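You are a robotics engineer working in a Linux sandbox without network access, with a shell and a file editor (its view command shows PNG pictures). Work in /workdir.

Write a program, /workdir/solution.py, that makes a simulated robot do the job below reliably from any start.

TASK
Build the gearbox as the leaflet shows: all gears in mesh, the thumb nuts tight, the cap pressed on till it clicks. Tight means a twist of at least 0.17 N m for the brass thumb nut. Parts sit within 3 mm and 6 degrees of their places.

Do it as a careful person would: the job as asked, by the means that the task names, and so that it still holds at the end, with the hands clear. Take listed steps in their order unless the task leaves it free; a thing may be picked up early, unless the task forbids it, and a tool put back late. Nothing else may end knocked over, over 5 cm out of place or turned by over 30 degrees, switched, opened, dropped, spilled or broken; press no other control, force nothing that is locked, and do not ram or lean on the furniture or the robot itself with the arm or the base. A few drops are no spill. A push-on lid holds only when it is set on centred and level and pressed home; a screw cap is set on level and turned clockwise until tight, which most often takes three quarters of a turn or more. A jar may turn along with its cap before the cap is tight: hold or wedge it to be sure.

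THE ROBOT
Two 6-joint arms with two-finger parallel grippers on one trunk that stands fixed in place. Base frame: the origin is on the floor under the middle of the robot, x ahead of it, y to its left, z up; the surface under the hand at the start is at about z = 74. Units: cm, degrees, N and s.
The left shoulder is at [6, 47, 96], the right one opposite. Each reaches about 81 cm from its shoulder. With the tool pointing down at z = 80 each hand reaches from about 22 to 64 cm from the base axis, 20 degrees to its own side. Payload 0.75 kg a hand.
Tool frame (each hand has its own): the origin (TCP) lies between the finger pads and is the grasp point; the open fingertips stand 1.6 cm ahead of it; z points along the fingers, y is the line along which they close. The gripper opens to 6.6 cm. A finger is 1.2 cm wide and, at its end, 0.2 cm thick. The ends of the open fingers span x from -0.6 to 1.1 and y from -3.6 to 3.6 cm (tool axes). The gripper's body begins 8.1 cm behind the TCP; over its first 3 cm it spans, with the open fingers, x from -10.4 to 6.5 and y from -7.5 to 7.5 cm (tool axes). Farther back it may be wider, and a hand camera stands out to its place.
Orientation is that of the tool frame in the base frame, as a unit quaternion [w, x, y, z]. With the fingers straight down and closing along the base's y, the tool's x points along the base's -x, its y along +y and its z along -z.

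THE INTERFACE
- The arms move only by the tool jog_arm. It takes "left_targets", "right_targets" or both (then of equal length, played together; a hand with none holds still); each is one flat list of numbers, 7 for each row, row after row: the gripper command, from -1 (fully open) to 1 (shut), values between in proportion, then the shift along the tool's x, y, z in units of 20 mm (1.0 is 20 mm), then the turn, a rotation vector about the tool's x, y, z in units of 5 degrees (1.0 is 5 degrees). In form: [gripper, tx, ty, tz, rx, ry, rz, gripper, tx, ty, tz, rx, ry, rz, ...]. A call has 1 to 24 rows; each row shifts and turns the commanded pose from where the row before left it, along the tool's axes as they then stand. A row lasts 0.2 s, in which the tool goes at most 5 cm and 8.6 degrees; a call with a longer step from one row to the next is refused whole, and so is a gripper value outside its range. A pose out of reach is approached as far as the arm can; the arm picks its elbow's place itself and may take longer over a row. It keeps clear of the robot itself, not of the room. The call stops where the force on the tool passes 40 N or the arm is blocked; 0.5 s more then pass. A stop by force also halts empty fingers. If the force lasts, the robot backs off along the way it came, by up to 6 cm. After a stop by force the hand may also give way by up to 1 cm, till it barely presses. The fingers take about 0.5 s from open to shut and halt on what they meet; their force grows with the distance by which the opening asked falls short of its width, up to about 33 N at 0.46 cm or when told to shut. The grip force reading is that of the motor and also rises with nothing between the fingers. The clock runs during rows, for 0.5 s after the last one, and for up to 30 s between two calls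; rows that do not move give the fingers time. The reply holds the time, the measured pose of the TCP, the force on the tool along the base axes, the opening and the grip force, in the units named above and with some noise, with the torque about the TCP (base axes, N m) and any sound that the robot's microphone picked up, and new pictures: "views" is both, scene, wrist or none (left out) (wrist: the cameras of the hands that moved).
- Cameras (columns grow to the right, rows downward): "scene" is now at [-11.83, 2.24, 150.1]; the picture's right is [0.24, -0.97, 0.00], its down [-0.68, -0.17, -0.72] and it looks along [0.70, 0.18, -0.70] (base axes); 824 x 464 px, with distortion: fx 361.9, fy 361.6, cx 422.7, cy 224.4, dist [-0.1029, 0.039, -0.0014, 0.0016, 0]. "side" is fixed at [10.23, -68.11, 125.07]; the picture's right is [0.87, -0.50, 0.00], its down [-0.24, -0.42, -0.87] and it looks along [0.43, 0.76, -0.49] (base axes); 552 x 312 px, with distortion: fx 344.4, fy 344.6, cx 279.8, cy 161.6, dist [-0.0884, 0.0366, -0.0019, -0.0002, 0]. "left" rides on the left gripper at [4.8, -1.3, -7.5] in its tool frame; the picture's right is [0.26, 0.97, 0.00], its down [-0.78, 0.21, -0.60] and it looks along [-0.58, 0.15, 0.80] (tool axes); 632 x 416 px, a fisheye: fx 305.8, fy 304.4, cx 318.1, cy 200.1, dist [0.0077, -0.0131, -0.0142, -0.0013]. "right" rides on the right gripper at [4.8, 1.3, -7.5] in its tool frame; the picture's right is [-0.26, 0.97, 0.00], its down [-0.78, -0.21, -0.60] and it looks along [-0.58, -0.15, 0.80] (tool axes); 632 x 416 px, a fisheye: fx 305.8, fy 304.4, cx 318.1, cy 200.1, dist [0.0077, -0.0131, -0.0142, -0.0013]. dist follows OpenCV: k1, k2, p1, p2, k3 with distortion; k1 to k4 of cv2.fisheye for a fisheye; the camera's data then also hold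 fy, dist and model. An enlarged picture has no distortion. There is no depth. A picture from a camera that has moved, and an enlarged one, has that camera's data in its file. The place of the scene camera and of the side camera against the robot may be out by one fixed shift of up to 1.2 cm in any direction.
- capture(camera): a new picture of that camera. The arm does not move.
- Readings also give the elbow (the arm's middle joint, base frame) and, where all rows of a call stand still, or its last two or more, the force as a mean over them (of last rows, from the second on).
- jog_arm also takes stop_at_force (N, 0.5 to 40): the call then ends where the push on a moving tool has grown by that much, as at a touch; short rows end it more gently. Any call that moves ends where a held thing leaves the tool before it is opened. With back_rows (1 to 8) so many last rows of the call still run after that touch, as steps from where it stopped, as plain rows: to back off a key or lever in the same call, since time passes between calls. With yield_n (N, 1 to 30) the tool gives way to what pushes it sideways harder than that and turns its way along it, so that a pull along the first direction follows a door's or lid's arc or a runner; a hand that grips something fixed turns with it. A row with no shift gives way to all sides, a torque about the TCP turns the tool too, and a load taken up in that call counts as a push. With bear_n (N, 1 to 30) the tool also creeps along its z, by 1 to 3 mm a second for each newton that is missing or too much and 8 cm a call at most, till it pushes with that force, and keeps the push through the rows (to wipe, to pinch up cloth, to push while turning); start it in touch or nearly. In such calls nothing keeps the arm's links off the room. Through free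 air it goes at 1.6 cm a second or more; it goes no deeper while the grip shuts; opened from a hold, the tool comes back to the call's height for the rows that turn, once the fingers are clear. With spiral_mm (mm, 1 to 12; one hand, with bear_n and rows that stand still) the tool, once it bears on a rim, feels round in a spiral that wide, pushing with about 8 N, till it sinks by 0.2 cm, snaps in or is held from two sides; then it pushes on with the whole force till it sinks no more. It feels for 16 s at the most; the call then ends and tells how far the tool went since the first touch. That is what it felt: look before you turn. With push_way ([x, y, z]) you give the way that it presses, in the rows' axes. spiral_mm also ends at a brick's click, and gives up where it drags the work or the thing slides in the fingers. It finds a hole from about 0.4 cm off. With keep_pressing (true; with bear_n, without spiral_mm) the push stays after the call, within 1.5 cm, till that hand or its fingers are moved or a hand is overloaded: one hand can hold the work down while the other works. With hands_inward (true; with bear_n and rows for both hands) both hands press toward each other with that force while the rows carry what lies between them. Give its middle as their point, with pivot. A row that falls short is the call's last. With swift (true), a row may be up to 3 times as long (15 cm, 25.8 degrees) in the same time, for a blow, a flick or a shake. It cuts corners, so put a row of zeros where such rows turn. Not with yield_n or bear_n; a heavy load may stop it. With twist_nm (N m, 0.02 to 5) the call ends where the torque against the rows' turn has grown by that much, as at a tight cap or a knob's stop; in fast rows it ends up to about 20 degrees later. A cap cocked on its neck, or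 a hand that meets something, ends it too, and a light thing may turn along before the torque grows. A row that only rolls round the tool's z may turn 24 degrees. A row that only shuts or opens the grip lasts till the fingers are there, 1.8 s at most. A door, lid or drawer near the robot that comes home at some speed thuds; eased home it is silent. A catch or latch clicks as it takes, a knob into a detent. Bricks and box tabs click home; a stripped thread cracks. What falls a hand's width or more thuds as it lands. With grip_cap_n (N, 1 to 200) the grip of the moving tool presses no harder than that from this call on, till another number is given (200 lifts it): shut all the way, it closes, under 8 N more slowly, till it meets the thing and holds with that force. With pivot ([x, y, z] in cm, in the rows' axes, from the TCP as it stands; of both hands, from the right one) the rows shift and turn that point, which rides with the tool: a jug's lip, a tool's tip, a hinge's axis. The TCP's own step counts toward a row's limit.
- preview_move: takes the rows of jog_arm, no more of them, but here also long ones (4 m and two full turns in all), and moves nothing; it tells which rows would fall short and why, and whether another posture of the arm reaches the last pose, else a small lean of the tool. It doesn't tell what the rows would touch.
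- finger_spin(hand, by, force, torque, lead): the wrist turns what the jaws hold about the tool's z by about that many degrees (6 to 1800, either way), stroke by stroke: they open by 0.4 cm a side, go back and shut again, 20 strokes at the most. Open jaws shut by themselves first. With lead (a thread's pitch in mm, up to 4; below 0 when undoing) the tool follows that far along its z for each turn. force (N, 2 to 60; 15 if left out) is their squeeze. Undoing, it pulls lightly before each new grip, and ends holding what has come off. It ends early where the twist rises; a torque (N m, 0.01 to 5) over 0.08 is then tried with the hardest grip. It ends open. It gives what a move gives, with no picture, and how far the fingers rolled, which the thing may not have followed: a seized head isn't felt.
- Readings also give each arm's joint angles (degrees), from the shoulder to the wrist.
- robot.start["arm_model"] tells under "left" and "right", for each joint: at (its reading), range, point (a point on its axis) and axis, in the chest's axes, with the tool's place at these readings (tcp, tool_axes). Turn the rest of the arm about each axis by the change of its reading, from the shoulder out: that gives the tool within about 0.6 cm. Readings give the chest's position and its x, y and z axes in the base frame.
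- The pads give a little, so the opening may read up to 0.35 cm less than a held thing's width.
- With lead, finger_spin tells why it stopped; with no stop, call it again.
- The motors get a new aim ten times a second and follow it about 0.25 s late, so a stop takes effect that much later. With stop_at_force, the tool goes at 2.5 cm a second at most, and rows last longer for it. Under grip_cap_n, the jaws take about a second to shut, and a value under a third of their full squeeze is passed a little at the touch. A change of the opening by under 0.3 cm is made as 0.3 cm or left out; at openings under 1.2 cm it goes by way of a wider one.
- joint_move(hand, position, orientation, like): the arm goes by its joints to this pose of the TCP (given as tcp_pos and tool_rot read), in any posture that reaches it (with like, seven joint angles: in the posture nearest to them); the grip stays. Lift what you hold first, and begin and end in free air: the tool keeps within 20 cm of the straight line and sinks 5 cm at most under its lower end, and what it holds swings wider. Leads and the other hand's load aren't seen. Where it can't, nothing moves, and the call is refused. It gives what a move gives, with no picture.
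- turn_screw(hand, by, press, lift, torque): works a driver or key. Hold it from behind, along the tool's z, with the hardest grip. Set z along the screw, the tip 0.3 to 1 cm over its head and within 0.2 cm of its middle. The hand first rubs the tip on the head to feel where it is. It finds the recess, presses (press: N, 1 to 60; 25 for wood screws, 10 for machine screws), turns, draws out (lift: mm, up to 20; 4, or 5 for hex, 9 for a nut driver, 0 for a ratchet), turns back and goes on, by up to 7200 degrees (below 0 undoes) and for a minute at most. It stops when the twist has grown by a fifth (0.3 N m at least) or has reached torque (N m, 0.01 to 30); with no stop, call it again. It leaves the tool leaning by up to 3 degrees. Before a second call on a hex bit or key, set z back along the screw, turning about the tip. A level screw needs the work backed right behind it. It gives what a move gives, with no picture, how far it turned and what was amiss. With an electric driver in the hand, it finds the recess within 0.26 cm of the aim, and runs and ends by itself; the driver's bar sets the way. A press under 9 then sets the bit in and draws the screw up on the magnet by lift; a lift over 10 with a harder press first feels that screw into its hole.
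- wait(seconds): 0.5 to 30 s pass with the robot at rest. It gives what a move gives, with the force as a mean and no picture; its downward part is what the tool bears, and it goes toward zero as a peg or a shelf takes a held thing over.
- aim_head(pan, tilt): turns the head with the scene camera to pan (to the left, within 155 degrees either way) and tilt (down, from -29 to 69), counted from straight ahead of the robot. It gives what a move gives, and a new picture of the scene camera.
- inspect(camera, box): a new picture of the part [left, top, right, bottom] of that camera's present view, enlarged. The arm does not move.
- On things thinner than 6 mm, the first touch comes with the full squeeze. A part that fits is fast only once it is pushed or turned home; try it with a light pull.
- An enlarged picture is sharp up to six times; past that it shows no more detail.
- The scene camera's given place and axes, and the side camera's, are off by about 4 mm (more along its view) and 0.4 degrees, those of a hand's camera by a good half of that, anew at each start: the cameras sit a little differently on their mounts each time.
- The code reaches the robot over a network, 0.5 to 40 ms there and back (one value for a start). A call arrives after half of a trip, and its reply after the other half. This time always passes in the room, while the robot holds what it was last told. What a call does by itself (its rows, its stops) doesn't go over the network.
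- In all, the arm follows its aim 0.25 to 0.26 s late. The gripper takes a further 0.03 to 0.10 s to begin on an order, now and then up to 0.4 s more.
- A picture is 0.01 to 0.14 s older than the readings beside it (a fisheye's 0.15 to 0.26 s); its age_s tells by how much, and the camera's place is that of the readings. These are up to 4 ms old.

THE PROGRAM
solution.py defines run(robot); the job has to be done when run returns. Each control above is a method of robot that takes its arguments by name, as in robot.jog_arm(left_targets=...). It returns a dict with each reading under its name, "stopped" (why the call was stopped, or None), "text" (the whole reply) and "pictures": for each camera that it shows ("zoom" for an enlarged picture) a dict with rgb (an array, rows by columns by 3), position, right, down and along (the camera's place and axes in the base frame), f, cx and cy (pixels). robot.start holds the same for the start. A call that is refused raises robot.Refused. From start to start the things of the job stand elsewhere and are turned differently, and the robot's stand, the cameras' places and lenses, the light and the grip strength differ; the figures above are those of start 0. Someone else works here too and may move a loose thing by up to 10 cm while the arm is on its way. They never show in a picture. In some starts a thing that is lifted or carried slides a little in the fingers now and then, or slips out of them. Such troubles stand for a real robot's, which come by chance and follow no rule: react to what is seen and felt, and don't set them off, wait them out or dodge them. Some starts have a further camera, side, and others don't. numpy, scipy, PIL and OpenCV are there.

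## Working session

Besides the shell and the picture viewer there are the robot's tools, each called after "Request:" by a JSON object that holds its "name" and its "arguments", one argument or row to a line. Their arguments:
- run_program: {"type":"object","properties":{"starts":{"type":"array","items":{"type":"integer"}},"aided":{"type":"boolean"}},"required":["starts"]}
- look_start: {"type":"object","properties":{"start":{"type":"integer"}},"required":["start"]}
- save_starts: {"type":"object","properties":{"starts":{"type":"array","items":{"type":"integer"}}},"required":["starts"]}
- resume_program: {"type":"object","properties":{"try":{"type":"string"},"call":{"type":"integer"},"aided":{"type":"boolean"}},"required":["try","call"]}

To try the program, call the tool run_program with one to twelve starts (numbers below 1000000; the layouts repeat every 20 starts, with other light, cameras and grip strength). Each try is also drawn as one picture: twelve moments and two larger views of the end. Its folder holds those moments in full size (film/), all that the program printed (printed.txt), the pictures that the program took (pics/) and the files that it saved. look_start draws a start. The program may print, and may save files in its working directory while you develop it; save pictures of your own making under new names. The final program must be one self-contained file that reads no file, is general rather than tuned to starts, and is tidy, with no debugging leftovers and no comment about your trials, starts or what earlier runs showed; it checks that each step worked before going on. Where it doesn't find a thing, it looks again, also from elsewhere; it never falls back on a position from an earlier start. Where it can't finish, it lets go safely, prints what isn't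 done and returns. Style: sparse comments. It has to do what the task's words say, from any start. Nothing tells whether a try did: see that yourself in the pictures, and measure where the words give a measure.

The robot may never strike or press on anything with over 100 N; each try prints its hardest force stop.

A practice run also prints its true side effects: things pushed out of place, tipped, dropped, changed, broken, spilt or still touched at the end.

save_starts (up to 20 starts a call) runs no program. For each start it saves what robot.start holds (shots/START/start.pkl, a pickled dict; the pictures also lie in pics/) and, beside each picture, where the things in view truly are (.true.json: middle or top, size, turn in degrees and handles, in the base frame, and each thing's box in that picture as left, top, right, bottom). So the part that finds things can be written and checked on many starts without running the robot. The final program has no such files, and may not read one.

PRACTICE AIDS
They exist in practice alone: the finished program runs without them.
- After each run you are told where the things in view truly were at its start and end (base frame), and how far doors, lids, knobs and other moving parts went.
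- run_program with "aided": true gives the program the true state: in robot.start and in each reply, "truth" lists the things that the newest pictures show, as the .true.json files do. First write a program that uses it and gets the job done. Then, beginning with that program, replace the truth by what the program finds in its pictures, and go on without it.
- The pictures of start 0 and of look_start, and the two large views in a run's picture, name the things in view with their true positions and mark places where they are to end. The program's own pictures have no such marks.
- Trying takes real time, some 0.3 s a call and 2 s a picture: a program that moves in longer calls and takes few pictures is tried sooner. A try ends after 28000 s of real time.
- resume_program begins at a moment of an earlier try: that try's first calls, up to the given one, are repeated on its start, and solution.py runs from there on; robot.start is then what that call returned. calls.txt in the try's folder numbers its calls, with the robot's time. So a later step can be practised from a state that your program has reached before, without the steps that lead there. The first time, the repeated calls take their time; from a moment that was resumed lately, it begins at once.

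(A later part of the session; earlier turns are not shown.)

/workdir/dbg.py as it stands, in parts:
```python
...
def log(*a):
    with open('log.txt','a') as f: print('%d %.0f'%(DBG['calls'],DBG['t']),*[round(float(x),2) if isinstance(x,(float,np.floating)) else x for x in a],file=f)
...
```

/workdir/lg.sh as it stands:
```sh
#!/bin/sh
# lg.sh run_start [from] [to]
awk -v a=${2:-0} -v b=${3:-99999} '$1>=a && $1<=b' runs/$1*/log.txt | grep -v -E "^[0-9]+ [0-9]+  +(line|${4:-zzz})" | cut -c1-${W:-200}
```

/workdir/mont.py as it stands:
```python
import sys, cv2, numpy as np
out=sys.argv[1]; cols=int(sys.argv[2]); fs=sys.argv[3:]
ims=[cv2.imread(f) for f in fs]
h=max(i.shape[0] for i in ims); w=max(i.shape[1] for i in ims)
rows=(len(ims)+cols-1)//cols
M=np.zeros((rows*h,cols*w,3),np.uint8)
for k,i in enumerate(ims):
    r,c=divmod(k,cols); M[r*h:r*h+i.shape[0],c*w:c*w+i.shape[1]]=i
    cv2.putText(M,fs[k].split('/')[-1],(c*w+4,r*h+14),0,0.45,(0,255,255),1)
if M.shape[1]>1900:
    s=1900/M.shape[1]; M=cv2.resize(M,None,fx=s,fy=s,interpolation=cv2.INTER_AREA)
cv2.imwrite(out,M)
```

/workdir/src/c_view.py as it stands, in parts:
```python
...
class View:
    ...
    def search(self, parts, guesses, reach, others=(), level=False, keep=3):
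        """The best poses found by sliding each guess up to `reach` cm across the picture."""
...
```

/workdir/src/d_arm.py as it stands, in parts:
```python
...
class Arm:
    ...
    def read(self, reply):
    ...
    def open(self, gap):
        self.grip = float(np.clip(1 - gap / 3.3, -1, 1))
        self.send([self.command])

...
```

```bash
cd /workdir && ./lg.sh 039_start135 185 230 "travel"; echo; ./lg.sh 039_start137 385 500 "travel"
```

```text
185 211  dip [0.76 1.11 1.76]
186 212  gap 1.21 [-0.02  0.53  0.51]
194 222  base 0.35 [  0.47  -0.74 -10.8 ]
194 222 station [(np.float64(3.5), [35.3, -2.3]), (np.float64(5.4), [35.0, -2.0]), (np.float64(5.6), [35.0, -1.0])]
194 222 plan bearing 0.28
194 222 PICK bearing [ 38.18 -21.1   75.22] cost 0.28 right lean 7.0 stretch 38.91 53.19
197 228  spot bearing 0.85 [ 0.14  0.01 -0.16 -0.05  0.03  0.  ]
200 231  dip [ 1.12  0.36 -0.2 ]
201 232  gap 2.05 [ 1.09  0.24 -0.74]
205 236  hand bearing 0.84 2.05 [-0.01 -0.02 -0.01  0.02 -0.09  0.09]
207 237  base 0.35 [-0.04 -0.01 -1.62]
216 245  dip [-0.17 -0.4   0.68]
217 246    lower 0.0 [-0.58 -0.78  7.42] [-6.6, -13.4, 3.7]
218 247    lower 0.0 [-0.62  0.84  7.48] [-8.0, -15.5, 2.6]
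219 248    lower 3.0 [-0.62  1.04  6.93] [-0.6, -0.5, 10.0]
220 248    lower 6.0 [-0.87  0.96  6.3 ] [2.8, 3.8, 13.0]
221 249    lower 9.0 [-1.06  0.56  4.98] [4.6, 8.8, 13.3]
222 250    lower 9.0 [-1.35  0.51  4.05] [-5.7, -10.9, 13.1]
227 254  base 0.37 [ 0.04  0.02 -0.48]
227 254  measure bearing 0.22 [-0.02  0.01  0.04 -7.5  -1.14  0.08]
227 254   TRUE skate bearing [33.4, 1.5, 76.3] -104.0 tilt 59 [74.9, 77.6]
227 254  place bearing [-3.12 -1.8   1.33] 0.0
227 254 SETBACK the bearing is not on its seat

385 412  pressed [ 0.53  0.99 -0.85]
389 415  base 0.64 [ 0.01  0.03 -0.02]
389 415  measure bearing 0.75 [ 0.02 -0.   -0.13 -0.03  0.3   0.  ]
389 415   TRUE skate bearing [38.1, -3.0, 75.7] -74.0 tilt 2 [75.3, 76.1]
389 415   TRUE skate bearing [33.7, 1.5, 75.7] -44.0 tilt 1 [75.3, 76.0]
389 415   TRUE skate bearing [34.6, -2.0, 75.7] -74.0 tilt 0 [75.3, 76.0]
389 415  place bearing [-0.01  0.02  1.2 ] 0.3
389 415 plan ring 3.35
389 415 PICK ring [52.09 11.73 74.19] cost 3.35 left lean 7.0 stretch 53.2 51.21
393 426  spot ring 0.8 [ 0.05  0.04 -0.06  0.11  0.11 -0.07]
395 428  dip [ 1.6  -0.99  0.36]
396 429  gap 1.32 [ 1.68 -0.75  0.17]
400 434  hand ring 0.78 1.3 [ 0.09  0.02 -0.   -1.01 -0.68 -8.59]
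402 435  base 0.57 [ 0.   -0.12 -0.03]
409 441  dip [-0.18  0.78 -2.38]
410 442    lower 0.0 [ 1.47  1.2  18.89] [-13.0, 20.2, 7.8]
411 443    lower 0.0 [ 4.11  0.52 15.92] [-1.3, 6.5, 5.2]
412 444    lower 0.0 [ 4.91  2.73 11.33] [5.8, -2.5, 8.3]
413 445    lower 0.0 [ 5.31  2.79 10.42] [4.2, -0.5, 13.9]
414 446    lower 3.0 [5.96 2.5  9.68] [9.8, -7.5, 13.9]
415 447    lower 6.0 [6.21 3.27 8.09] [9.4, -6.3, 15.7]
416 448    lower 6.0 [6.54 3.15 8.03] [8.4, -3.8, 15.0]
416 448  NOT IN
420 451  hand ring 0.78 1.3 [ 0.1   0.   -0.11  0.86  0.25  0.95]
422 452  base 0.55 [0.03 0.05 0.19]
425 456  dip [ 1.18 -0.74 -0.94]
426 457    lower 0.0 [ 1.72  1.15 19.86] [3.7, -3.4, 9.6]
427 458    lower 0.0 [ 2.86  0.89 18.98] [0.7, 0.9, 9.9]
428 459    lower 3.0 [ 2.51  4.09 13.33] [1.0, 1.7, 4.9]
429 460    lower 3.0 [ 5.14  3.97 10.37] [-9.4, 20.3, 11.0]
430 460    lower 3.0 [ 5.44  3.54 10.35] [-6.7, 15.1, 13.8]
431 462    lower 6.0 [ 5.49  3.53 10.29] [-2.2, 9.1, 14.7]
431 462  NOT IN
435 464  hand ring 0.78 1.3 [ 0.03  0.    0.02 -0.17  0.15  0.28]
437 465  base 0.54 [-0.03  0.05 -0.14]
445 472  dip [ 0.46 -0.43 -0.18]
446 473    lower 0.0 [ 1.87  1.15 19.95] [1.1, -0.6, 5.0]
447 474    lower 0.0 [ 3.81  1.64 15.97] [3.0, -1.5, 7.0]
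448 475    lower 0.0 [ 4.97  2.77 12.96] [6.8, -2.3, 10.3]
449 476    lower 0.0 [ 5.54  2.36 12.43] [4.0, 0.1, 16.6]
450 477    lower 3.0 [ 5.68  3.08 10.89] [9.8, -8.0, 13.4]
451 478    lower 3.0 [5.68 3.65 9.26] [7.1, -5.5, 11.9]
452 479    lower 3.0 [5.75 3.54 9.13] [0.5, 4.7, 10.8]
453 480    lower 6.0 [5.9  3.67 8.75] [1.4, 4.8, 10.9]
453 480  NOT IN
457 483  hand ring 0.78 1.3 [ 0.04 -0.   -0.04  0.34  0.74  0.25]
459 484  base 0.56 [ 0.03  0.02 -0.1 ]
465 489  dip [ 0.17  0.22 -1.32]
466 490    lower 0.0 [ 1.31  0.39 20.5 ] [0.1, -0.6, 7.9]
467 491    lower 0.0 [ 2.85  0.51 18.94] [2.1, -0.2, 3.6]
468 492    lower 0.0 [ 3.14  1.52 16.41] [4.9, -4.9, 4.6]
469 493    lower 0.0 [ 4.51  2.28 13.1 ] [4.2, -1.3, 8.8]
470 494    lower 0.0 [ 5.01  2.85 11.67] [5.5, -0.8, 13.1]
471 495    lower 0.0 [ 5.11  3.19 11.15] [5.2, -2.4, 8.5]
472 496    lower 3.0 [ 5.35  3.19 10.98] [1.7, 4.2, 10.5]
473 497    lower 6.0 [ 5.33  3.86 10.07] [1.2, 4.4, 13.8]
473 497  NOT IN
477 500  hand ring 0.76 1.3 [ 0.    0.    0.01 -0.13  0.26  0.01]
479 501  base 0.55 [ 0.01 -0.06 -0.11]
486 507  dip [-0.15  1.04 -2.63]
487 508    lower 0.0 [ 1.26  1.01 20.65] [-9.9, 14.7, 8.3]
488 509    lower 0.0 [ 1.95  1.01 19.42] [-4.9, 10.2, 5.3]
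489 510    lower 0.0 [ 2.1   0.94 19.3 ] [-1.8, 4.1, 6.6]
490 511    lower 3.0 [ 2.78  1.96 16.93] [3.3, -1.7, 7.1]
491 512    lower 3.0 [ 3.38  3.2  14.01] [-4.0, 9.0, 6.2]
492 513    lower 3.0 [ 3.64  3.68 12.57] [-7.1, 14.8, 12.1]
493 514    lower 3.0 [ 3.73  3.68 12.37] [-7.5, 15.2, 7.1]
494 515    lower 6.0 [ 3.81  3.54 12.33] [-6.6, 14.6, 12.9]
494 515  NOT IN
496 517 SETBACK the ring does not go in
499 520 SETBACK there is no place for the ring
```

```bash
cd /workdir && ls runs/039_start135/s | grep jpg | head -30 | tr '\n' ' '; grep -E "base|DRAG" runs/039_start135/log.txt | head -14 | cut -c1-160; grep "END gearbox" runs/039_start135/log.txt; d=runs/039_start135/s; python mont.py v/a.png 3 $d/0194_base.jpg $d/0207_base.jpg $d/0227_base.jpg
```

```text
0051_spot.jpg 0066_hand.jpg 0078_spot.jpg 0090_hand.jpg 0102_spot.jpg 0109_hand.jpg 0122_spot.jpg 0135_hand.jpg 0148_spot.jpg 0160_hand.jpg 0180_base.jpg 0194_base.jpg 0197_spot.jpg 0205_hand.jpg 0207_base.jpg 0227_base.jpg 0227_mbearing.jpg 0242_base.jpg 0242_mbearing.jpg 0257_base.jpg 0257_mbearing.jpg 0272_base.jpg 0272_mbearing.jpg 0287_base.jpg 0287_mbearing.jpg 0302_base.jpg 0302_mbearing.jpg 0317_base.jpg 0317_mbearing.jpg 0332_base.jpg 48 53  find_base 0.72 0.72 [ 1.46 -0.77  1.18 -0.04 -0.13  0.51] [ 1.45 -0.77  1.19 -0.04 -0.13  0.53]
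48 53  find_base 0.75 0.75 [-0.01  0.    0.02 -0.06 -0.13  0.04] [-0.01  0.    0.02 -0.06 -0.13  0.04]
177 195  find_base 0.75 0.75 [-0.01 -0.    0.02 -0.07 -0.13  0.  ] [-0.01 -0.    0.02 -0.07 -0.13  0.  ]
177 195 DRAG 0.91 right lean 14.0 width 1.29 [-18.34   6.82   0.  ]
180 206  base 0.75 [-0.03  0.   -0.09]
194 222  base 0.35 [  0.47  -0.74 -10.8 ]
207 237  base 0.35 [-0.04 -0.01 -1.62]
227 254  base 0.37 [ 0.04  0.02 -0.48]
239 266  find_base 0.63 0.79 [-0.05  0.05 -0.01  0.02 -0.   -7.36] [-0.08  0.08  0.   -0.07 -0.09 -8.24]
242 275  base 0.75 [ 0.06 -0.08  0.03]
254 287  find_base 0.79 0.79 [-0.06  0.08  0.   -0.08 -0.08 -0.07] [-0.06  0.08  0.   -0.08 -0.08 -0.05]
257 296  base 0.73 [-0.01  0.01 -0.06]
269 308  find_base 0.79 0.79 [-0.05  0.07  0.   -0.08 -0.08  0.01] [-0.05  0.07  0.   -0.08 -0.08  0.01]
272 318  base 0.75 [-0.02 -0.01  0.  ]
338 412   END gearbox base [35.7, -0.9, 76.9] -103.0 tilt 0 [74.0, 79.8]
```

View /workdir/v/a.png

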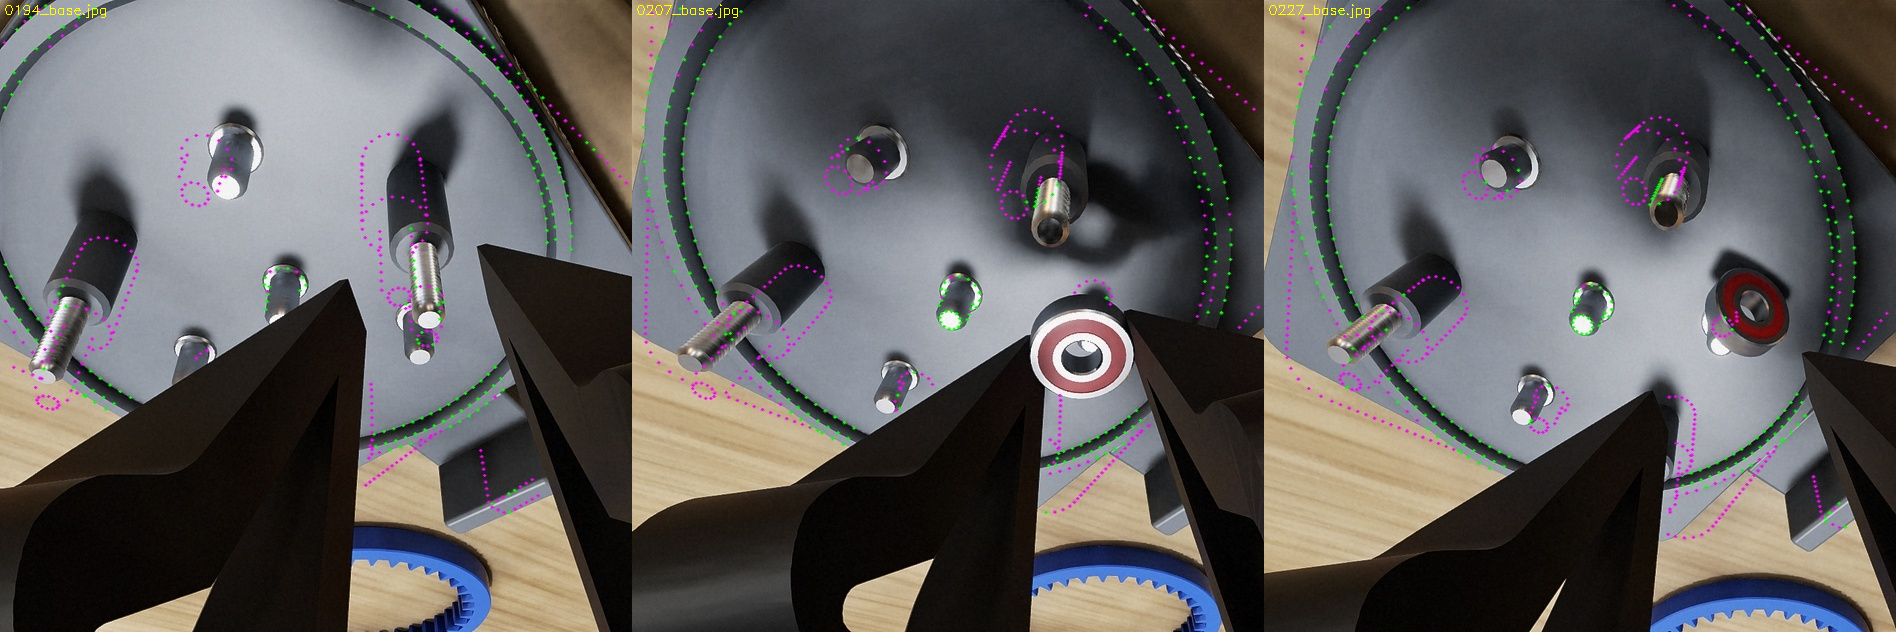

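```bash
cd /workdir && d=runs/039_start137/s; python mont.py v/a.png 3 $d/0400_hand.jpg $d/0402_base.jpg $d/0420_hand.jpg $d/0422_base.jpg $d/0477_hand.jpg $d/0479_base.jpg; for s in 127 128 129 130 131 132 133 134 136 138; do echo "== $s"; awk '/PICK ring/{c++} {if(c>0) print} /measure ring/{if(c>0) exit}' runs/039_start$s/log.txt | grep -E "PICK|hand ring|lower|dip" | tail -9 | cut -c1-110; done
```

```text
== 127
369 381 PICK ring [52.66 14.67 73.97] cost 3.43 left lean 14.0 stretch 52.0 50.46
375 393  dip [ 0.25 -0.48 -0.4 ]
380 400  hand ring 0.85 1.33 [-0.03 -0.04  0.01  0.09 -0.7   0.15]
391 409  dip [-0.34  0.8  -0.16]
392 410    lower 0.0 [-0.18  1.04 17.87] [-6.6, 9.1, 3.1]
393 411    lower 0.0 [-0.43  1.15 10.35] [-8.0, 12.1, 3.4]
394 412    lower 0.0 [0.07 0.73 3.4 ] [-7.3, 11.1, 3.0]
395 413    lower 0.0 [ 0.12 -0.04  0.02] [-6.5, 9.8, 4.9]
== 128
503 518 PICK ring [55.34 24.13 74.42] cost 3.32 left lean 7.0 stretch 52.1 50.42
519 538 PICK ring [55.47 24.17 74.29] cost 3.32 left lean 7.0 stretch 52.2 50.42
530 554  dip [ 0.32 -1.47  1.6 ]
535 560  hand ring 0.65 1.3 [ 0.14  0.03  0.03  1.04 -0.78 11.35]
542 566  dip [-0.87 -0.28 -1.15]
543 566    lower 0.0 [-1.57  0.58 16.7 ] [-5.8, 6.3, 2.2]
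544 568    lower 0.0 [-1.13  0.08  9.77] [-8.5, 11.3, 3.4]
545 568    lower 0.0 [-0.99 -0.52  2.56] [-9.1, 10.5, 2.7]
546 569    lower 0.0 [ 0.01 -1.22  0.42] [-5.2, 5.8, 4.5]
== 129
346 363  dip [-0.06 -0.46  0.17]
351 370  hand ring 0.83 1.28 [ 0.04 -0.06  0.03  1.93 -0.3   9.28]
362 379  dip [-0.41  1.59 -4.23]
363 380    lower 0.0 [ 0.72 -0.   14.68] [-6.5, 11.3, 3.0]
364 381    lower 0.0 [ 1.78 -0.4   8.57] [0.0, 1.1, 3.0]
365 382    lower 0.0 [ 1.37 -1.13  3.68] [-0.3, 1.7, 4.4]
366 383    lower 0.0 [ 0.96 -1.33  1.37] [0.0, -0.5, 5.7]
367 384    lower 0.0 [ 0.86 -1.27  1.  ] [1.2, -1.0, 4.5]
368 385    lower 3.0 [ 0.71 -0.76 -0.37] [0.4, -0.6, 9.7]
== 130
416 458  dip [-0.29 -0.1  -0.24]
421 465  hand ring 0.72 1.29 [ 0.    0.03  0.02  0.05 -0.41  0.29]
426 469  dip [ 0.66 -0.53  0.43]
427 470    lower 0.0 [-0.31  0.37 18.84] [1.8, -2.9, 3.8]
428 471    lower 0.0 [ 0.08 -0.25 12.37] [-3.5, 4.9, 2.9]
429 472    lower 0.0 [-0.27 -0.3   6.93] [2.2, -3.0, 2.9]
430 473    lower 0.0 [-0.33 -0.03  1.42] [-2.1, 1.9, 4.2]
431 474    lower 0.0 [-0.09 -0.08  0.82] [-8.9, 12.5, 5.7]
432 475    lower 3.0 [ 0.41 -0.97  0.65] [-1.1, 2.1, 7.9]
== 131
480 505 PICK ring [52.02 22.4  74.01] cost 3.37 left lean 7.0 stretch 52.85 51.61
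489 520  dip [ 0.01 -0.05  1.19]
494 525  hand ring 0.79 1.29 [ 0.1   0.05 -0.02  1.36 -0.3  11.05]
501 531  dip [ 0.59 -0.72  0.18]
502 532    lower 0.0 [ 0.2  -0.69 18.71] [3.9, -2.9, 3.8]
503 533    lower 0.0 [-0.87  0.58 11.41] [0.2, -1.8, 2.9]
504 534    lower 0.0 [-1.02 -0.13  4.22] [-4.8, 6.7, 2.2]
505 535    lower 0.0 [ 0.13 -0.32 -0.22] [-6.3, 8.1, 4.1]
== 132
422 420 PICK ring [53.26 22.95 74.24] cost 3.29 left lean 7.0 stretch 50.06 52.22
428 433  dip [ 0.26 -0.36  0.92]
433 439  hand ring 0.76 1.3 [-0.14  0.01 -0.01  0.17 -0.99 -0.88]
443 447  dip [ 0.03  0.84 -2.01]
444 448    lower 0.0 [-0.02  0.63 13.86] [-7.6, 10.7, 2.4]
445 449    lower 0.0 [0.41 0.1  5.53] [-6.0, 9.5, 3.1]
446 450    lower 0.0 [ 0.2  -1.04  0.83] [-4.1, 6.4, 7.9]
447 451    lower 0.0 [ 0.1  -1.    0.39] [0.0, -2.3, 11.0]
== 133
457 455 PICK ring [53.03 26.47 74.22] cost 3.33 left lean 14.0 stretch 45.66 50.1
469 472  dip [-0.2   0.44  1.04]
474 478  hand ring 0.85 1.3 [  0.02  -0.06   0.04  -2.17  -0.55 -10.24]
484 486  dip [-1.3   0.88 -3.74]
485 487    lower 0.0 [ 0.26 -0.5  14.9 ] [-8.7, 12.0, 1.9]
486 488    lower 0.0 [-0.16  0.43  7.05] [-0.3, -0.4, 2.9]
487 489    lower 0.0 [-0.98  0.83  0.04] [-8.8, 11.6, 4.8]
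== 134
540 556 PICK ring [52.47 28.17 73.87] cost 3.26 left lean 7.0 stretch 48.13 50.89
551 573  dip [ 0.32  0.35 -0.45]
556 579  hand ring 0.74 1.29 [-0.    0.04  0.04  0.05 -0.1   0.55]
566 588  dip [-0.47  0.69 -3.71]
567 588    lower 0.0 [ 1.38  0.69 14.62] [-5.4, 7.7, 3.3]
568 589    lower 0.0 [ 1.73 -0.23  8.19] [-4.8, 6.5, 2.6]
569 590    lower 0.0 [ 2.08 -0.88  3.79] [1.4, -1.1, 4.4]
570 591    lower 0.0 [ 1.86 -1.17  0.35] [1.3, -1.8, 6.7]
== 136
460 470  dip [-0.28  0.11  0.27]
465 476  hand ring 0.79 1.31 [-0.13  0.04  0.05 -0.27 -0.84 -0.85]
474 483  dip [-0.89  0.75 -0.62]
475 484    lower 0.0 [-1.38  1.17 18.35] [-9.1, 11.1, 3.2]
476 485    lower 0.0 [-1.25  0.79 12.64] [-10.8, 13.8, 2.5]
477 486    lower 0.0 [-0.65  0.1   7.44] [-6.9, 8.6, 2.5]
478 487    lower 0.0 [-0.47 -0.35  1.71] [-9.4, 10.5, 2.1]
479 488    lower 0.0 [-0.26 -0.77  1.51] [-2.6, 2.7, 3.7]
480 489    lower 3.0 [-0.09 -0.8   0.35] [1.3, -2.5, 7.9]
== 138
457 478  dip [1.42 0.41 0.5 ]
462 484  hand ring 0.76 1.35 [-0.05 -0.02  0.05  0.36 -0.37  0.39]
470 491  dip [ 0.74  0.27 -0.5 ]
471 492    lower 0.0 [ 0.16 -0.14 18.67] [0.6, 0.6, 3.3]
472 493    lower 0.0 [ 0.07  0.02 12.73] [0.9, 0.0, 3.2]
473 494    lower 0.0 [-0.76  0.98  4.6 ] [-3.9, 9.1, 2.0]
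474 494    lower 0.0 [ 0.06 -0.81  0.99] [-10.6, 17.8, 6.8]
475 496    lower 0.0 [ 0.06 -0.97  0.98] [0.9, -2.3, 8.1]
476 496    lower 3.0 [ 0.16 -1.06  0.68] [6.1, -9.9, 12.2]
```

View /workdir/v/a.png

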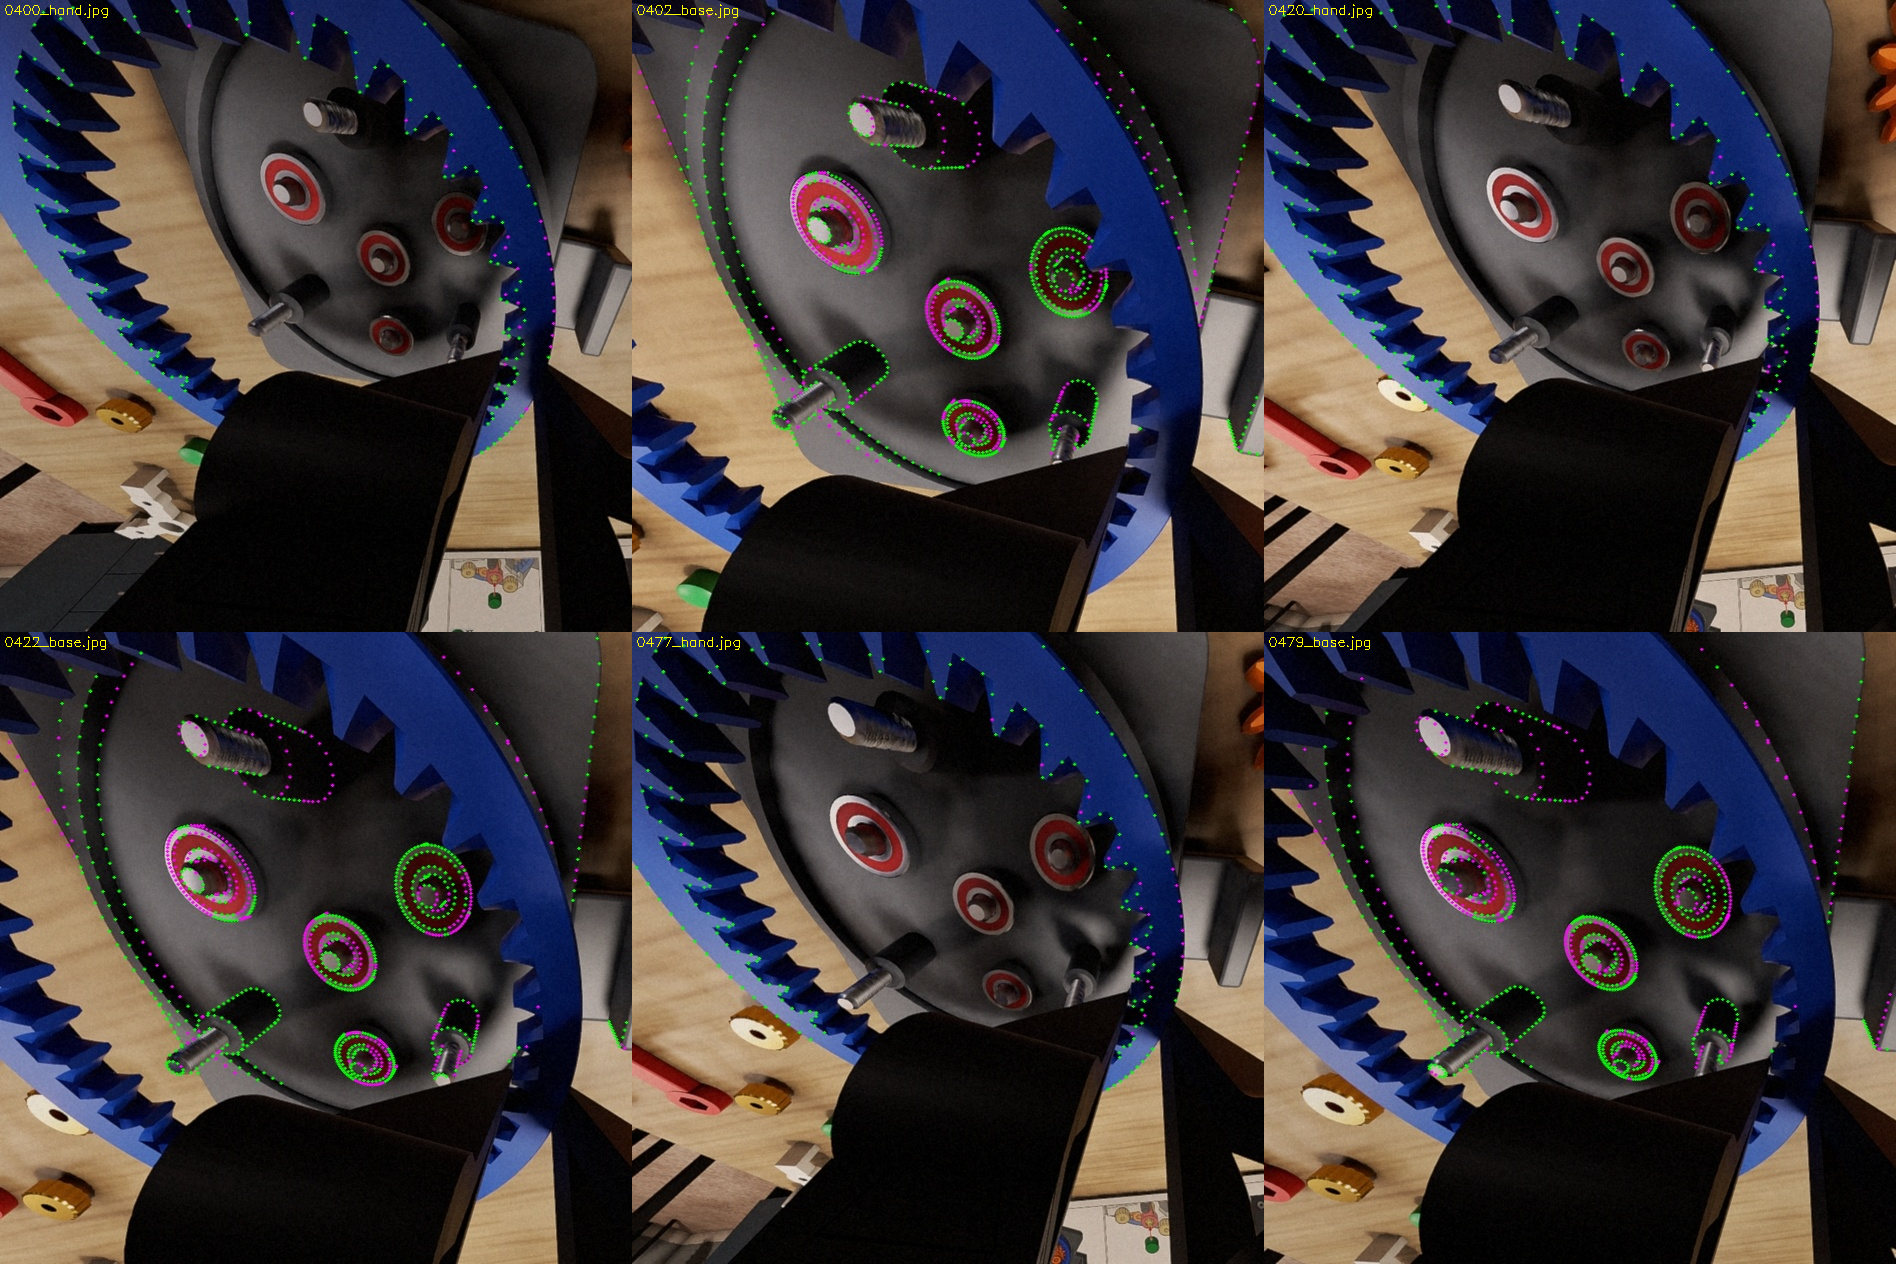

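```bash
cd /workdir && cat > st2.py <<'EOF'
import sys,re,glob
kind=sys.argv[2]
for d in sorted(glob.glob('runs/%s_start*'%sys.argv[1])):
    L=open(d+'/log.txt').read().split('\n'); on=False; out=[]
    for l in L:
        if 'PICK '+kind in l: lean=re.search(r'(left|right) lean (\S+)',l).groups()
        if ' hand '+kind in l: on=True; out=['%s %s %s %s'%(d[-3:],l.split()[0],lean[0][0],lean[1])]; continue
        if on and (' dip ' in l or ' lower ' in l):
            v=[float(x) for x in re.search(r'\[(.*?)\]',l).group(1).split()]; out.append('%.1f,%.1f,%.0f'%tuple(v))
        elif on and (' place ' in l or 'NOT IN' in l or 'PICK' in l):
            on=False
            if len(out)>1 and 'PICK' not in l: print(' '.join(out),'|',re.sub(r'.*place \w+','',l)[-28:])
EOF
python st2.py 039 planet
```

```text
127 410 l 7.0 -0.4,0.3,-1 0.4,-0.8,6 0.8,-1.4,2 0.7,-1.4,2 1.0,-1.2,1 |  [-3.11 -1.8   1.33] 0.6
127 440 l 14.0 -0.8,0.7,-1 -0.1,-0.3,4 0.5,-0.8,1 |  [ 3.13 -1.81  1.4 ] 0.51
127 469 r 7.0 1.1,0.0,-1 1.5,1.1,10 0.7,0.8,8 0.7,0.8,8 1.3,1.3,6 0.3,-0.0,2 0.6,0.2,-0 |  [-0.    3.6   1.38] 0.55
128 566 l 0.0 -0.6,0.1,-2 -0.6,0.1,3 0.1,-0.3,2 0.1,-0.4,2 0.2,-0.4,2 |  [-3.1  -1.8   1.57] 0.78
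128 619 l 14.0 -0.4,0.4,-1 -0.5,0.5,4 -0.3,-0.2,1 |  [ 3.13 -1.81  1.45] 0.25
128 650 l 14.0 0.1,-0.2,-1 -0.1,-0.1,5 -0.0,-0.1,2 -0.0,-0.0,2 0.1,-0.3,1 0.2,-0.6,1 |  [-0.    3.59  1.5 ] 0.3
129 390 r 0.0 -0.6,-1.4,-1 0.9,0.9,6 1.2,0.8,5 1.2,0.8,5 1.1,0.6,5 0.2,-0.6,0 |  [ 3.12 -1.8   1.35] 0.68
129 425 l 7.0 0.7,0.9,-2 -0.1,-0.3,4 0.1,-0.3,0 |  [-3.1  -1.81  1.37] 0.23
129 458 l 20.0 -0.5,0.1,-1 -0.3,-0.1,4 0.2,-0.6,0 |  [0.   3.59 1.39] 0.34
130 453 r 0.0 -1.0,-0.6,-2 -0.2,0.4,3 0.7,1.5,1 |  [ 3.09 -1.79  1.41] 0.72
130 486 l 0.0 0.2,0.2,-1 0.2,-0.2,5 0.2,-0.3,1 0.1,-0.3,1 |  [-3.12 -1.79  1.37] 0.69
130 519 l 7.0 -0.1,0.3,-1 -0.2,0.5,3 0.3,-0.7,2 0.5,-0.7,1 0.5,-0.8,1 0.6,-0.9,1 |  [-0.    3.63  1.53] 0.82
131 527 l 0.0 0.1,0.7,-0 1.7,-0.6,9 0.7,0.7,5 0.5,0.8,0 |  [-3.13 -1.8   1.43] 0.73
131 563 l 14.0 -1.0,0.3,-1 -0.4,0.4,4 -0.0,-0.3,-0 |  [ 3.13 -1.81  1.37] 0.36
131 594 l 14.0 0.2,-0.3,-0 1.8,-2.4,11 1.9,-2.5,10 1.7,-2.5,10 | 615 637  NOT IN
131 619 l 14.0 -0.0,0.1,-0 0.2,-0.2,7 0.6,-0.1,3 0.4,-0.1,0 |  [0.   3.6  1.35] 0.48
132 464 l 14.0 0.1,0.5,-2 0.1,0.5,2 0.3,0.1,-0 |  [ 3.1  -1.8   1.32] 0.5
132 499 l 7.0 -0.8,1.1,-3 -0.1,0.1,3 0.6,-0.7,3 0.6,-0.5,2 0.6,-0.2,1 0.6,-0.2,1 |  [-3.11 -1.8   1.41] 0.99
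132 533 r 7.0 0.9,1.1,0 1.7,1.9,12 2.1,2.9,11 2.0,3.1,11 | 545 546  NOT IN
132 549 r 7.0 0.0,0.5,-1 0.5,0.0,5 1.3,1.0,1 1.5,0.9,1 1.4,0.7,1 |  [-0.    3.58  1.32] 0.78
133 506 l 7.0 0.3,0.9,-0 -0.3,0.9,4 0.3,0.1,2 0.4,-0.1,2 0.5,0.0,1 0.5,-0.0,1 |  [-3.11 -1.79  1.55] 0.81
133 587 l 14.0 0.4,-0.2,-1 0.8,-0.7,10 1.2,-2.2,10 0.9,-2.4,7 1.0,-2.5,7 |  [0.04 3.62 2.53] 11.96
134 591 r 7.0 1.0,1.7,1 1.9,3.8,11 1.9,4.5,10 2.0,4.6,10 2.0,4.6,10 | 604 628  NOT IN
134 608 r 7.0 0.1,-0.3,0 0.2,0.5,11 0.8,1.9,11 1.0,2.0,11 | 618 639  NOT IN
134 622 r 7.0 -1.2,-0.5,-1 -0.6,0.5,6 0.1,1.2,6 0.1,1.0,6 0.2,1.0,6 |  [ 3.11 -1.82  1.38] 1.78
134 657 l 7.0 0.1,-0.3,-1 0.7,-1.2,10 0.0,-0.7,5 -0.1,-0.7,-0 |  [-0.02  3.62  1.46] 0.44
134 688 l 0.0 0.3,-0.8,-0 0.6,-1.5,11 0.9,-1.7,10 0.9,-1.9,10 | 701 721  NOT IN
134 705 l 0.0 0.0,-0.1,-1 -0.1,0.1,5 -0.4,-0.3,1 |  [-3.12 -1.81  1.41] 0.93
136 500 r 7.0 -1.2,1.0,-1 0.0,2.6,10 0.6,3.0,9 0.9,3.2,8 1.3,3.8,8 1.6,4.0,8 |  [ 3.15 -1.81  2.05] 20.69
138 497 l 0.0 0.6,-0.5,-2 1.9,-2.0,9 2.1,-2.1,7 3.4,-3.0,6 3.8,-3.3,5 |  [0.  3.6 1.3] 0.0
```

```bash
cd /workdir && ./lg.sh 039_start133 545 660 "zzz" | grep -v "TRUE skate" | cut -c1-190; echo; ./lg.sh 039_start128 500 532 zzz | cut -c1-190; grep -h -E "SETBACK|STOPPED" runs/039_start1{27,28,29,30,31,32,34}/log.txt | grep -v torque | cut -c1-170
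```

```text
546 543  base 0.56 [-0.02  0.03 -0.09]
546 543  measure planet 0.71 [ 0.02 -0.    0.09 -0.57  0.66  0.36]
546 543   TRUE planet gear [37.4, 2.4, 76.5] 87.0 tilt 1 [75.3, 77.7]
546 543  place planet [-3.11 -1.78  1.39] 0.87
546 543 plan planet 1.16
546 543 PICK planet [32.   31.61 74.22] cost 1.16 left lean 14.0 stretch 27.3 54.6
546 543  travel left [31.91 31.58 81.79] level 81.8
549 549  spot planet 0.71 [ 0.1  -0.24 -0.1  -0.    0.06  0.04]
557 555  dip [-0.08  0.57  1.04]
558 556  gap 2.05 [0.44 0.94 0.8 ]
559 557  travel left [43.56  0.71 82.11] level 85.3
560 560   STOPPED jog_arm stopped in row 6 (left hand): the held thing left the tool; the commanded pose is now the measured one
560 560 SETBACK stopped in row 6 (left hand): the held thing left the tool; the commanded pose is now the measured one
564 564  travel left [ 20.  40. 105.] level 91.9
573 568  find_base 0.75 0.75 [ 0.01  0.16  0.   -0.02 -0.    0.18] [ 0.01  0.16  0.   -0.02 -0.    0.18]
573 568 survey [('cover', [55.2, -10.3]), ('sun', [42.4, 29.4]), ('crank', [33.2, 16.3]), ('planet', [55.1, 37.8]), ('planet', [33.8, 28.9]), ('cap', [40.1, 18.3]), ('nut', [42.2, -13.0]), (
573 568 plan planet 1.08
573 568 PICK planet [33.85 28.93 74.11] cost 1.08 left lean 14.0 stretch 30.18 54.6
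573 568  travel left [33.75 28.9  81.68] level 81.7
576 578  spot planet 0.68 [ 0.02 -0.32 -0.02  0.    0.06 -0.14]
582 582  dip [ 1.74 -1.05  1.88]
583 584  gap 2.05 [ 1.42 -0.33  1.14]
584 584  travel left [43.61  0.72 82.15] level 85.1
587 588  hand planet 0.55 2.05 [ 0.02  0.02  0.16 -1.74 -0.07 -0.11]
589 589  base 0.63 [-0.01  0.02 -0.3 ]
589 589  measure ring 0.81 [-0.05  0.04 -0.03  0.39  0.02  0.26]
593 594  dip [ 0.37 -0.21 -1.11]
594 594    lower 0.0 [ 0.83 -0.69 10.05] [-13.9, 13.9, 9.6]
595 595    lower 3.0 [ 1.17 -2.21  9.5 ] [-1.4, 2.5, 10.2]
596 596    lower 6.0 [ 0.87 -2.37  7.08] [5.0, -7.4, 15.5]
597 597    lower 6.0 [ 0.97 -2.48  6.89] [5.8, -9.1, 17.0]
602 601  base 0.63 [0.02 0.02 0.25]
602 601  measure planet 0.33 [ 0.05  0.    1.23  6.32 10.15  0.25]
602 601   TRUE planet gear [43.5, 0.1, 77.3] -153.0 tilt 8 [75.9, 78.8]
602 601   TRUE planet gear [37.4, 2.5, 76.5] 79.0 tilt 1 [75.3, 77.6]
602 601  place planet [0.04 3.62 2.53] 11.96
603 605  travel left [43.95  0.51 83.16] level 83.1
606 608  dip [ 0.13  0.31 -2.9 ]
607 609    lower 0.0 [ 0.31 -0.77  8.93] [-15.5, 17.3, 5.1]
608 610    lower 3.0 [ 0.47 -0.96  8.72] [7.3, -8.7, 15.3]
609 611    lower 6.0 [0.36 0.06 8.32] [8.1, -10.0, 16.5]
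610 612    lower 9.0 [0.26 0.16 8.28] [-8.6, 8.4, 16.0]
611 613    lower 12.0 [0.35 0.21 8.14] [-2.1, 0.3, 20.4]
612 614    lower 15.0 [0.23 0.45 7.99] [-13.6, 13.4, 21.3]
613 614    lower 18.0 [0.02 0.34 7.65] [-6.2, 5.5, 25.8]
614 615    lower 21.0 [-0.24  0.24  7.45] [-7.1, 5.8, 27.4]
615 616    lower 24.0 [-0.65  0.85  7.35] [-15.6, 16.8, 28.7]
616 618   STOPPED jog_arm stopped in row 2 (left hand): the force on the tool passed its limit at 40 N (the readings are from after the stop); the commanded pose is now the measured one
616 618  pressed [-0.84  0.36  8.55]
620 621  base 0.66 [-0.01  0.05  0.1 ]
620 621  measure planet 0.3 [-0.01  0.01  0.98  6.95 13.92  0.41]
620 621   TRUE planet gear [43.5, 0.0, 77.3] -153.0 tilt 9 [75.8, 78.8]
620 621   TRUE planet gear [37.4, 2.4, 76.5] 76.0 tilt 0 [75.3, 77.6]
620 621  place planet [0.  3.6 1.3] 0.0
620 621 SETBACK the planet is not on its seat
623 627  travel left [ 20.  40. 105.] level 93.2
632 633  find_base 0.61 0.61 [ 0.05  0.06 -0.   -0.02 -0.    0.01] [ 0.05  0.06 -0.   -0.02 -0.    0.01]
632 633 survey [('cover', [55.2, -10.3]), ('sun', [42.4, 29.4]), ('crank', [33.2, 16.3]), ('planet', [55.1, 37.8]), ('cap', [40.1, 18.3]), ('nut', [42.2, -13.0]), ('nut', [37.3, -16.9]), ('n
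632 633  travel left [43.52  1.15 83.  ] level 83.0
635 643  base 0.58 [ 0.03 -0.06 -0.12]
635 643  measure planet 0.32 [-0.    0.    1.02  7.08 11.97  0.36]
635 643   TRUE planet gear [43.5, 0.0, 77.3] -153.0 tilt 9 [75.8, 78.8]
635 643   TRUE planet gear [37.4, 2.4, 76.5] 76.0 tilt 0 [75.3, 77.6]
635 643  place planet [-0.    3.6   2.32] 13.91
636 648  travel left [43.77  0.65 83.  ] level 82.8
644 654  dip [ 0.66  0.18 -0.17]
645 655    lower 0.0 [0.51 0.33 8.74] [-5.5, 6.1, 3.3]
646 656    lower 3.0 [0.6  0.76 7.28] [-6.3, 8.1, 5.4]
647 657    lower 3.0 [0.67 0.51 6.62] [-12.1, 12.7, 7.3]
648 658    lower 6.0 [0.59 0.46 6.2 ] [-8.4, 10.7, 11.6]
649 658    lower 9.0 [0.74 0.54 5.77] [-9.3, 11.0, 15.0]
650 660    lower 12.0 [0.83 0.57 5.68] [-8.4, 10.7, 17.8]
651 660    lower 15.0 [0.66 0.72 5.49] [-9.1, 11.2, 19.2]
652 661    lower 18.0 [0.69 0.67 5.35] [-9.8, 10.7, 21.6]
653 662    lower 21.0 [0.63 0.54 5.23] [-7.0, 7.7, 27.3]
654 663    lower 24.0 [0.57 0.54 5.17] [-0.1, 0.6, 29.8]
655 664    lower 27.0 [0.63 0.65 4.82] [4.0, -2.7, 33.2]
655 664  pressed [0.63 0.65 5.32]
659 667  base 0.59 [ 0.   -0.   -0.05]
659 667  measure planet 0.24 [-0.01  0.    0.2   8.89 12.96  0.89]
659 667   TRUE planet gear [43.3, -0.3, 77.0] -155.0 tilt 21 [75.0, 79.1]
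659 667   TRUE planet gear [37.4, 2.4, 76.5] 75.0 tilt 0 [75.3, 77.6]
659 667  place planet [0.  3.6 1.3] 0.0
659 667 SETBACK the planet is not on its seat

503 518  base 0.64 [ 0.01  0.01 -0.09]
503 518  measure bearing 0.83 [ 0.02  0.02 -0.09 -0.56  0.43  0.  ]
503 518   TRUE skate bearing [37.6, -0.4, 75.7] -109.0 tilt 1 [75.3, 76.0]
503 518   TRUE skate bearing [43.4, 2.0, 75.8] -73.0 tilt 4 [75.3, 76.2]
503 518   TRUE skate bearing [38.4, 5.8, 75.8] -49.0 tilt 3 [75.4, 76.3]
503 518   TRUE skate bearing [39.8, 2.5, 75.7] -52.0 tilt 1 [75.3, 76.0]
503 518  place bearing [-0.03  0.    1.24] 0.7
503 518 plan ring 3.32
503 518 PICK ring [55.34 24.13 74.42] cost 3.32 left lean 7.0 stretch 52.1 50.42
503 518  travel right [ 20. -40. 105.] level 82.5
504 524  travel left [57.52 29.6  81.04] level 81.0
507 528  spot ring 0.33 [ 0.12  0.07 -0.11 -0.02  0.02  0.02]
507 528 SETBACK the ring is not where it was
510 532  travel left [ 20.  40. 105.] level 85.7
519 538  find_base 0.77 0.76 [-0.08  0.08  0.   -0.03 -0.01  0.09] [-0.08  0.08  0.   -0.04 -0.01  0.02]
519 538 survey [('ring', [55.5, 24.2]), ('cover', [53.6, -16.8]), ('sun', [44.0, 23.4]), ('crank', [46.1, 30.7]), ('planet', [49.1, 17.1]), ('planet', [40.1, 20.1]), ('planet', [35.2, 22.6])
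519 538 plan ring 3.32
519 538 PICK ring [55.47 24.17 74.29] cost 3.32 left lean 7.0 stretch 52.2 50.42
519 538  travel left [57.64 29.64 80.91] level 80.9
522 547  spot ring 0.71 [ 0.11 -0.01 -0.13  0.1   0.05 -0.04]
530 554  dip [ 0.32 -1.47  1.6 ]
531 555  gap 1.33 [ 0.07 -1.69  1.22]
532 556  travel left [41.12  8.17 83.85] level 84.5
195 225   STOPPED jog_arm stopped in row 4 (left hand): the held thing left the tool; the commanded pose is now the measured one
195 225 SETBACK stopped in row 4 (left hand): the held thing left the tool; the commanded pose is now the measured one
507 528 SETBACK the ring is not where it was
1009 1159 SETBACK the nut is not tight
795 880 SETBACK the nut is not tight
989 1238   STOPPED jog_arm stopped in row 1 (left hand): the held thing left the tool; the commanded pose is now the measured one
989 1238 SETBACK stopped in row 1 (left hand): the held thing left the tool; the commanded pose is now the measured one
312 344   STOPPED jog_arm stopped in row 2 (right hand): the force on the tool passed its limit at 40 N (the readings are from after the stop); the commanded pose is now 
483 501   STOPPED jog_arm stopped in row 2 (right hand): the force on the tool passed its limit at 42 N (the readings are from after the stop); the commanded pose is now 
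1156 1433 SETBACK the nut is not tight
```

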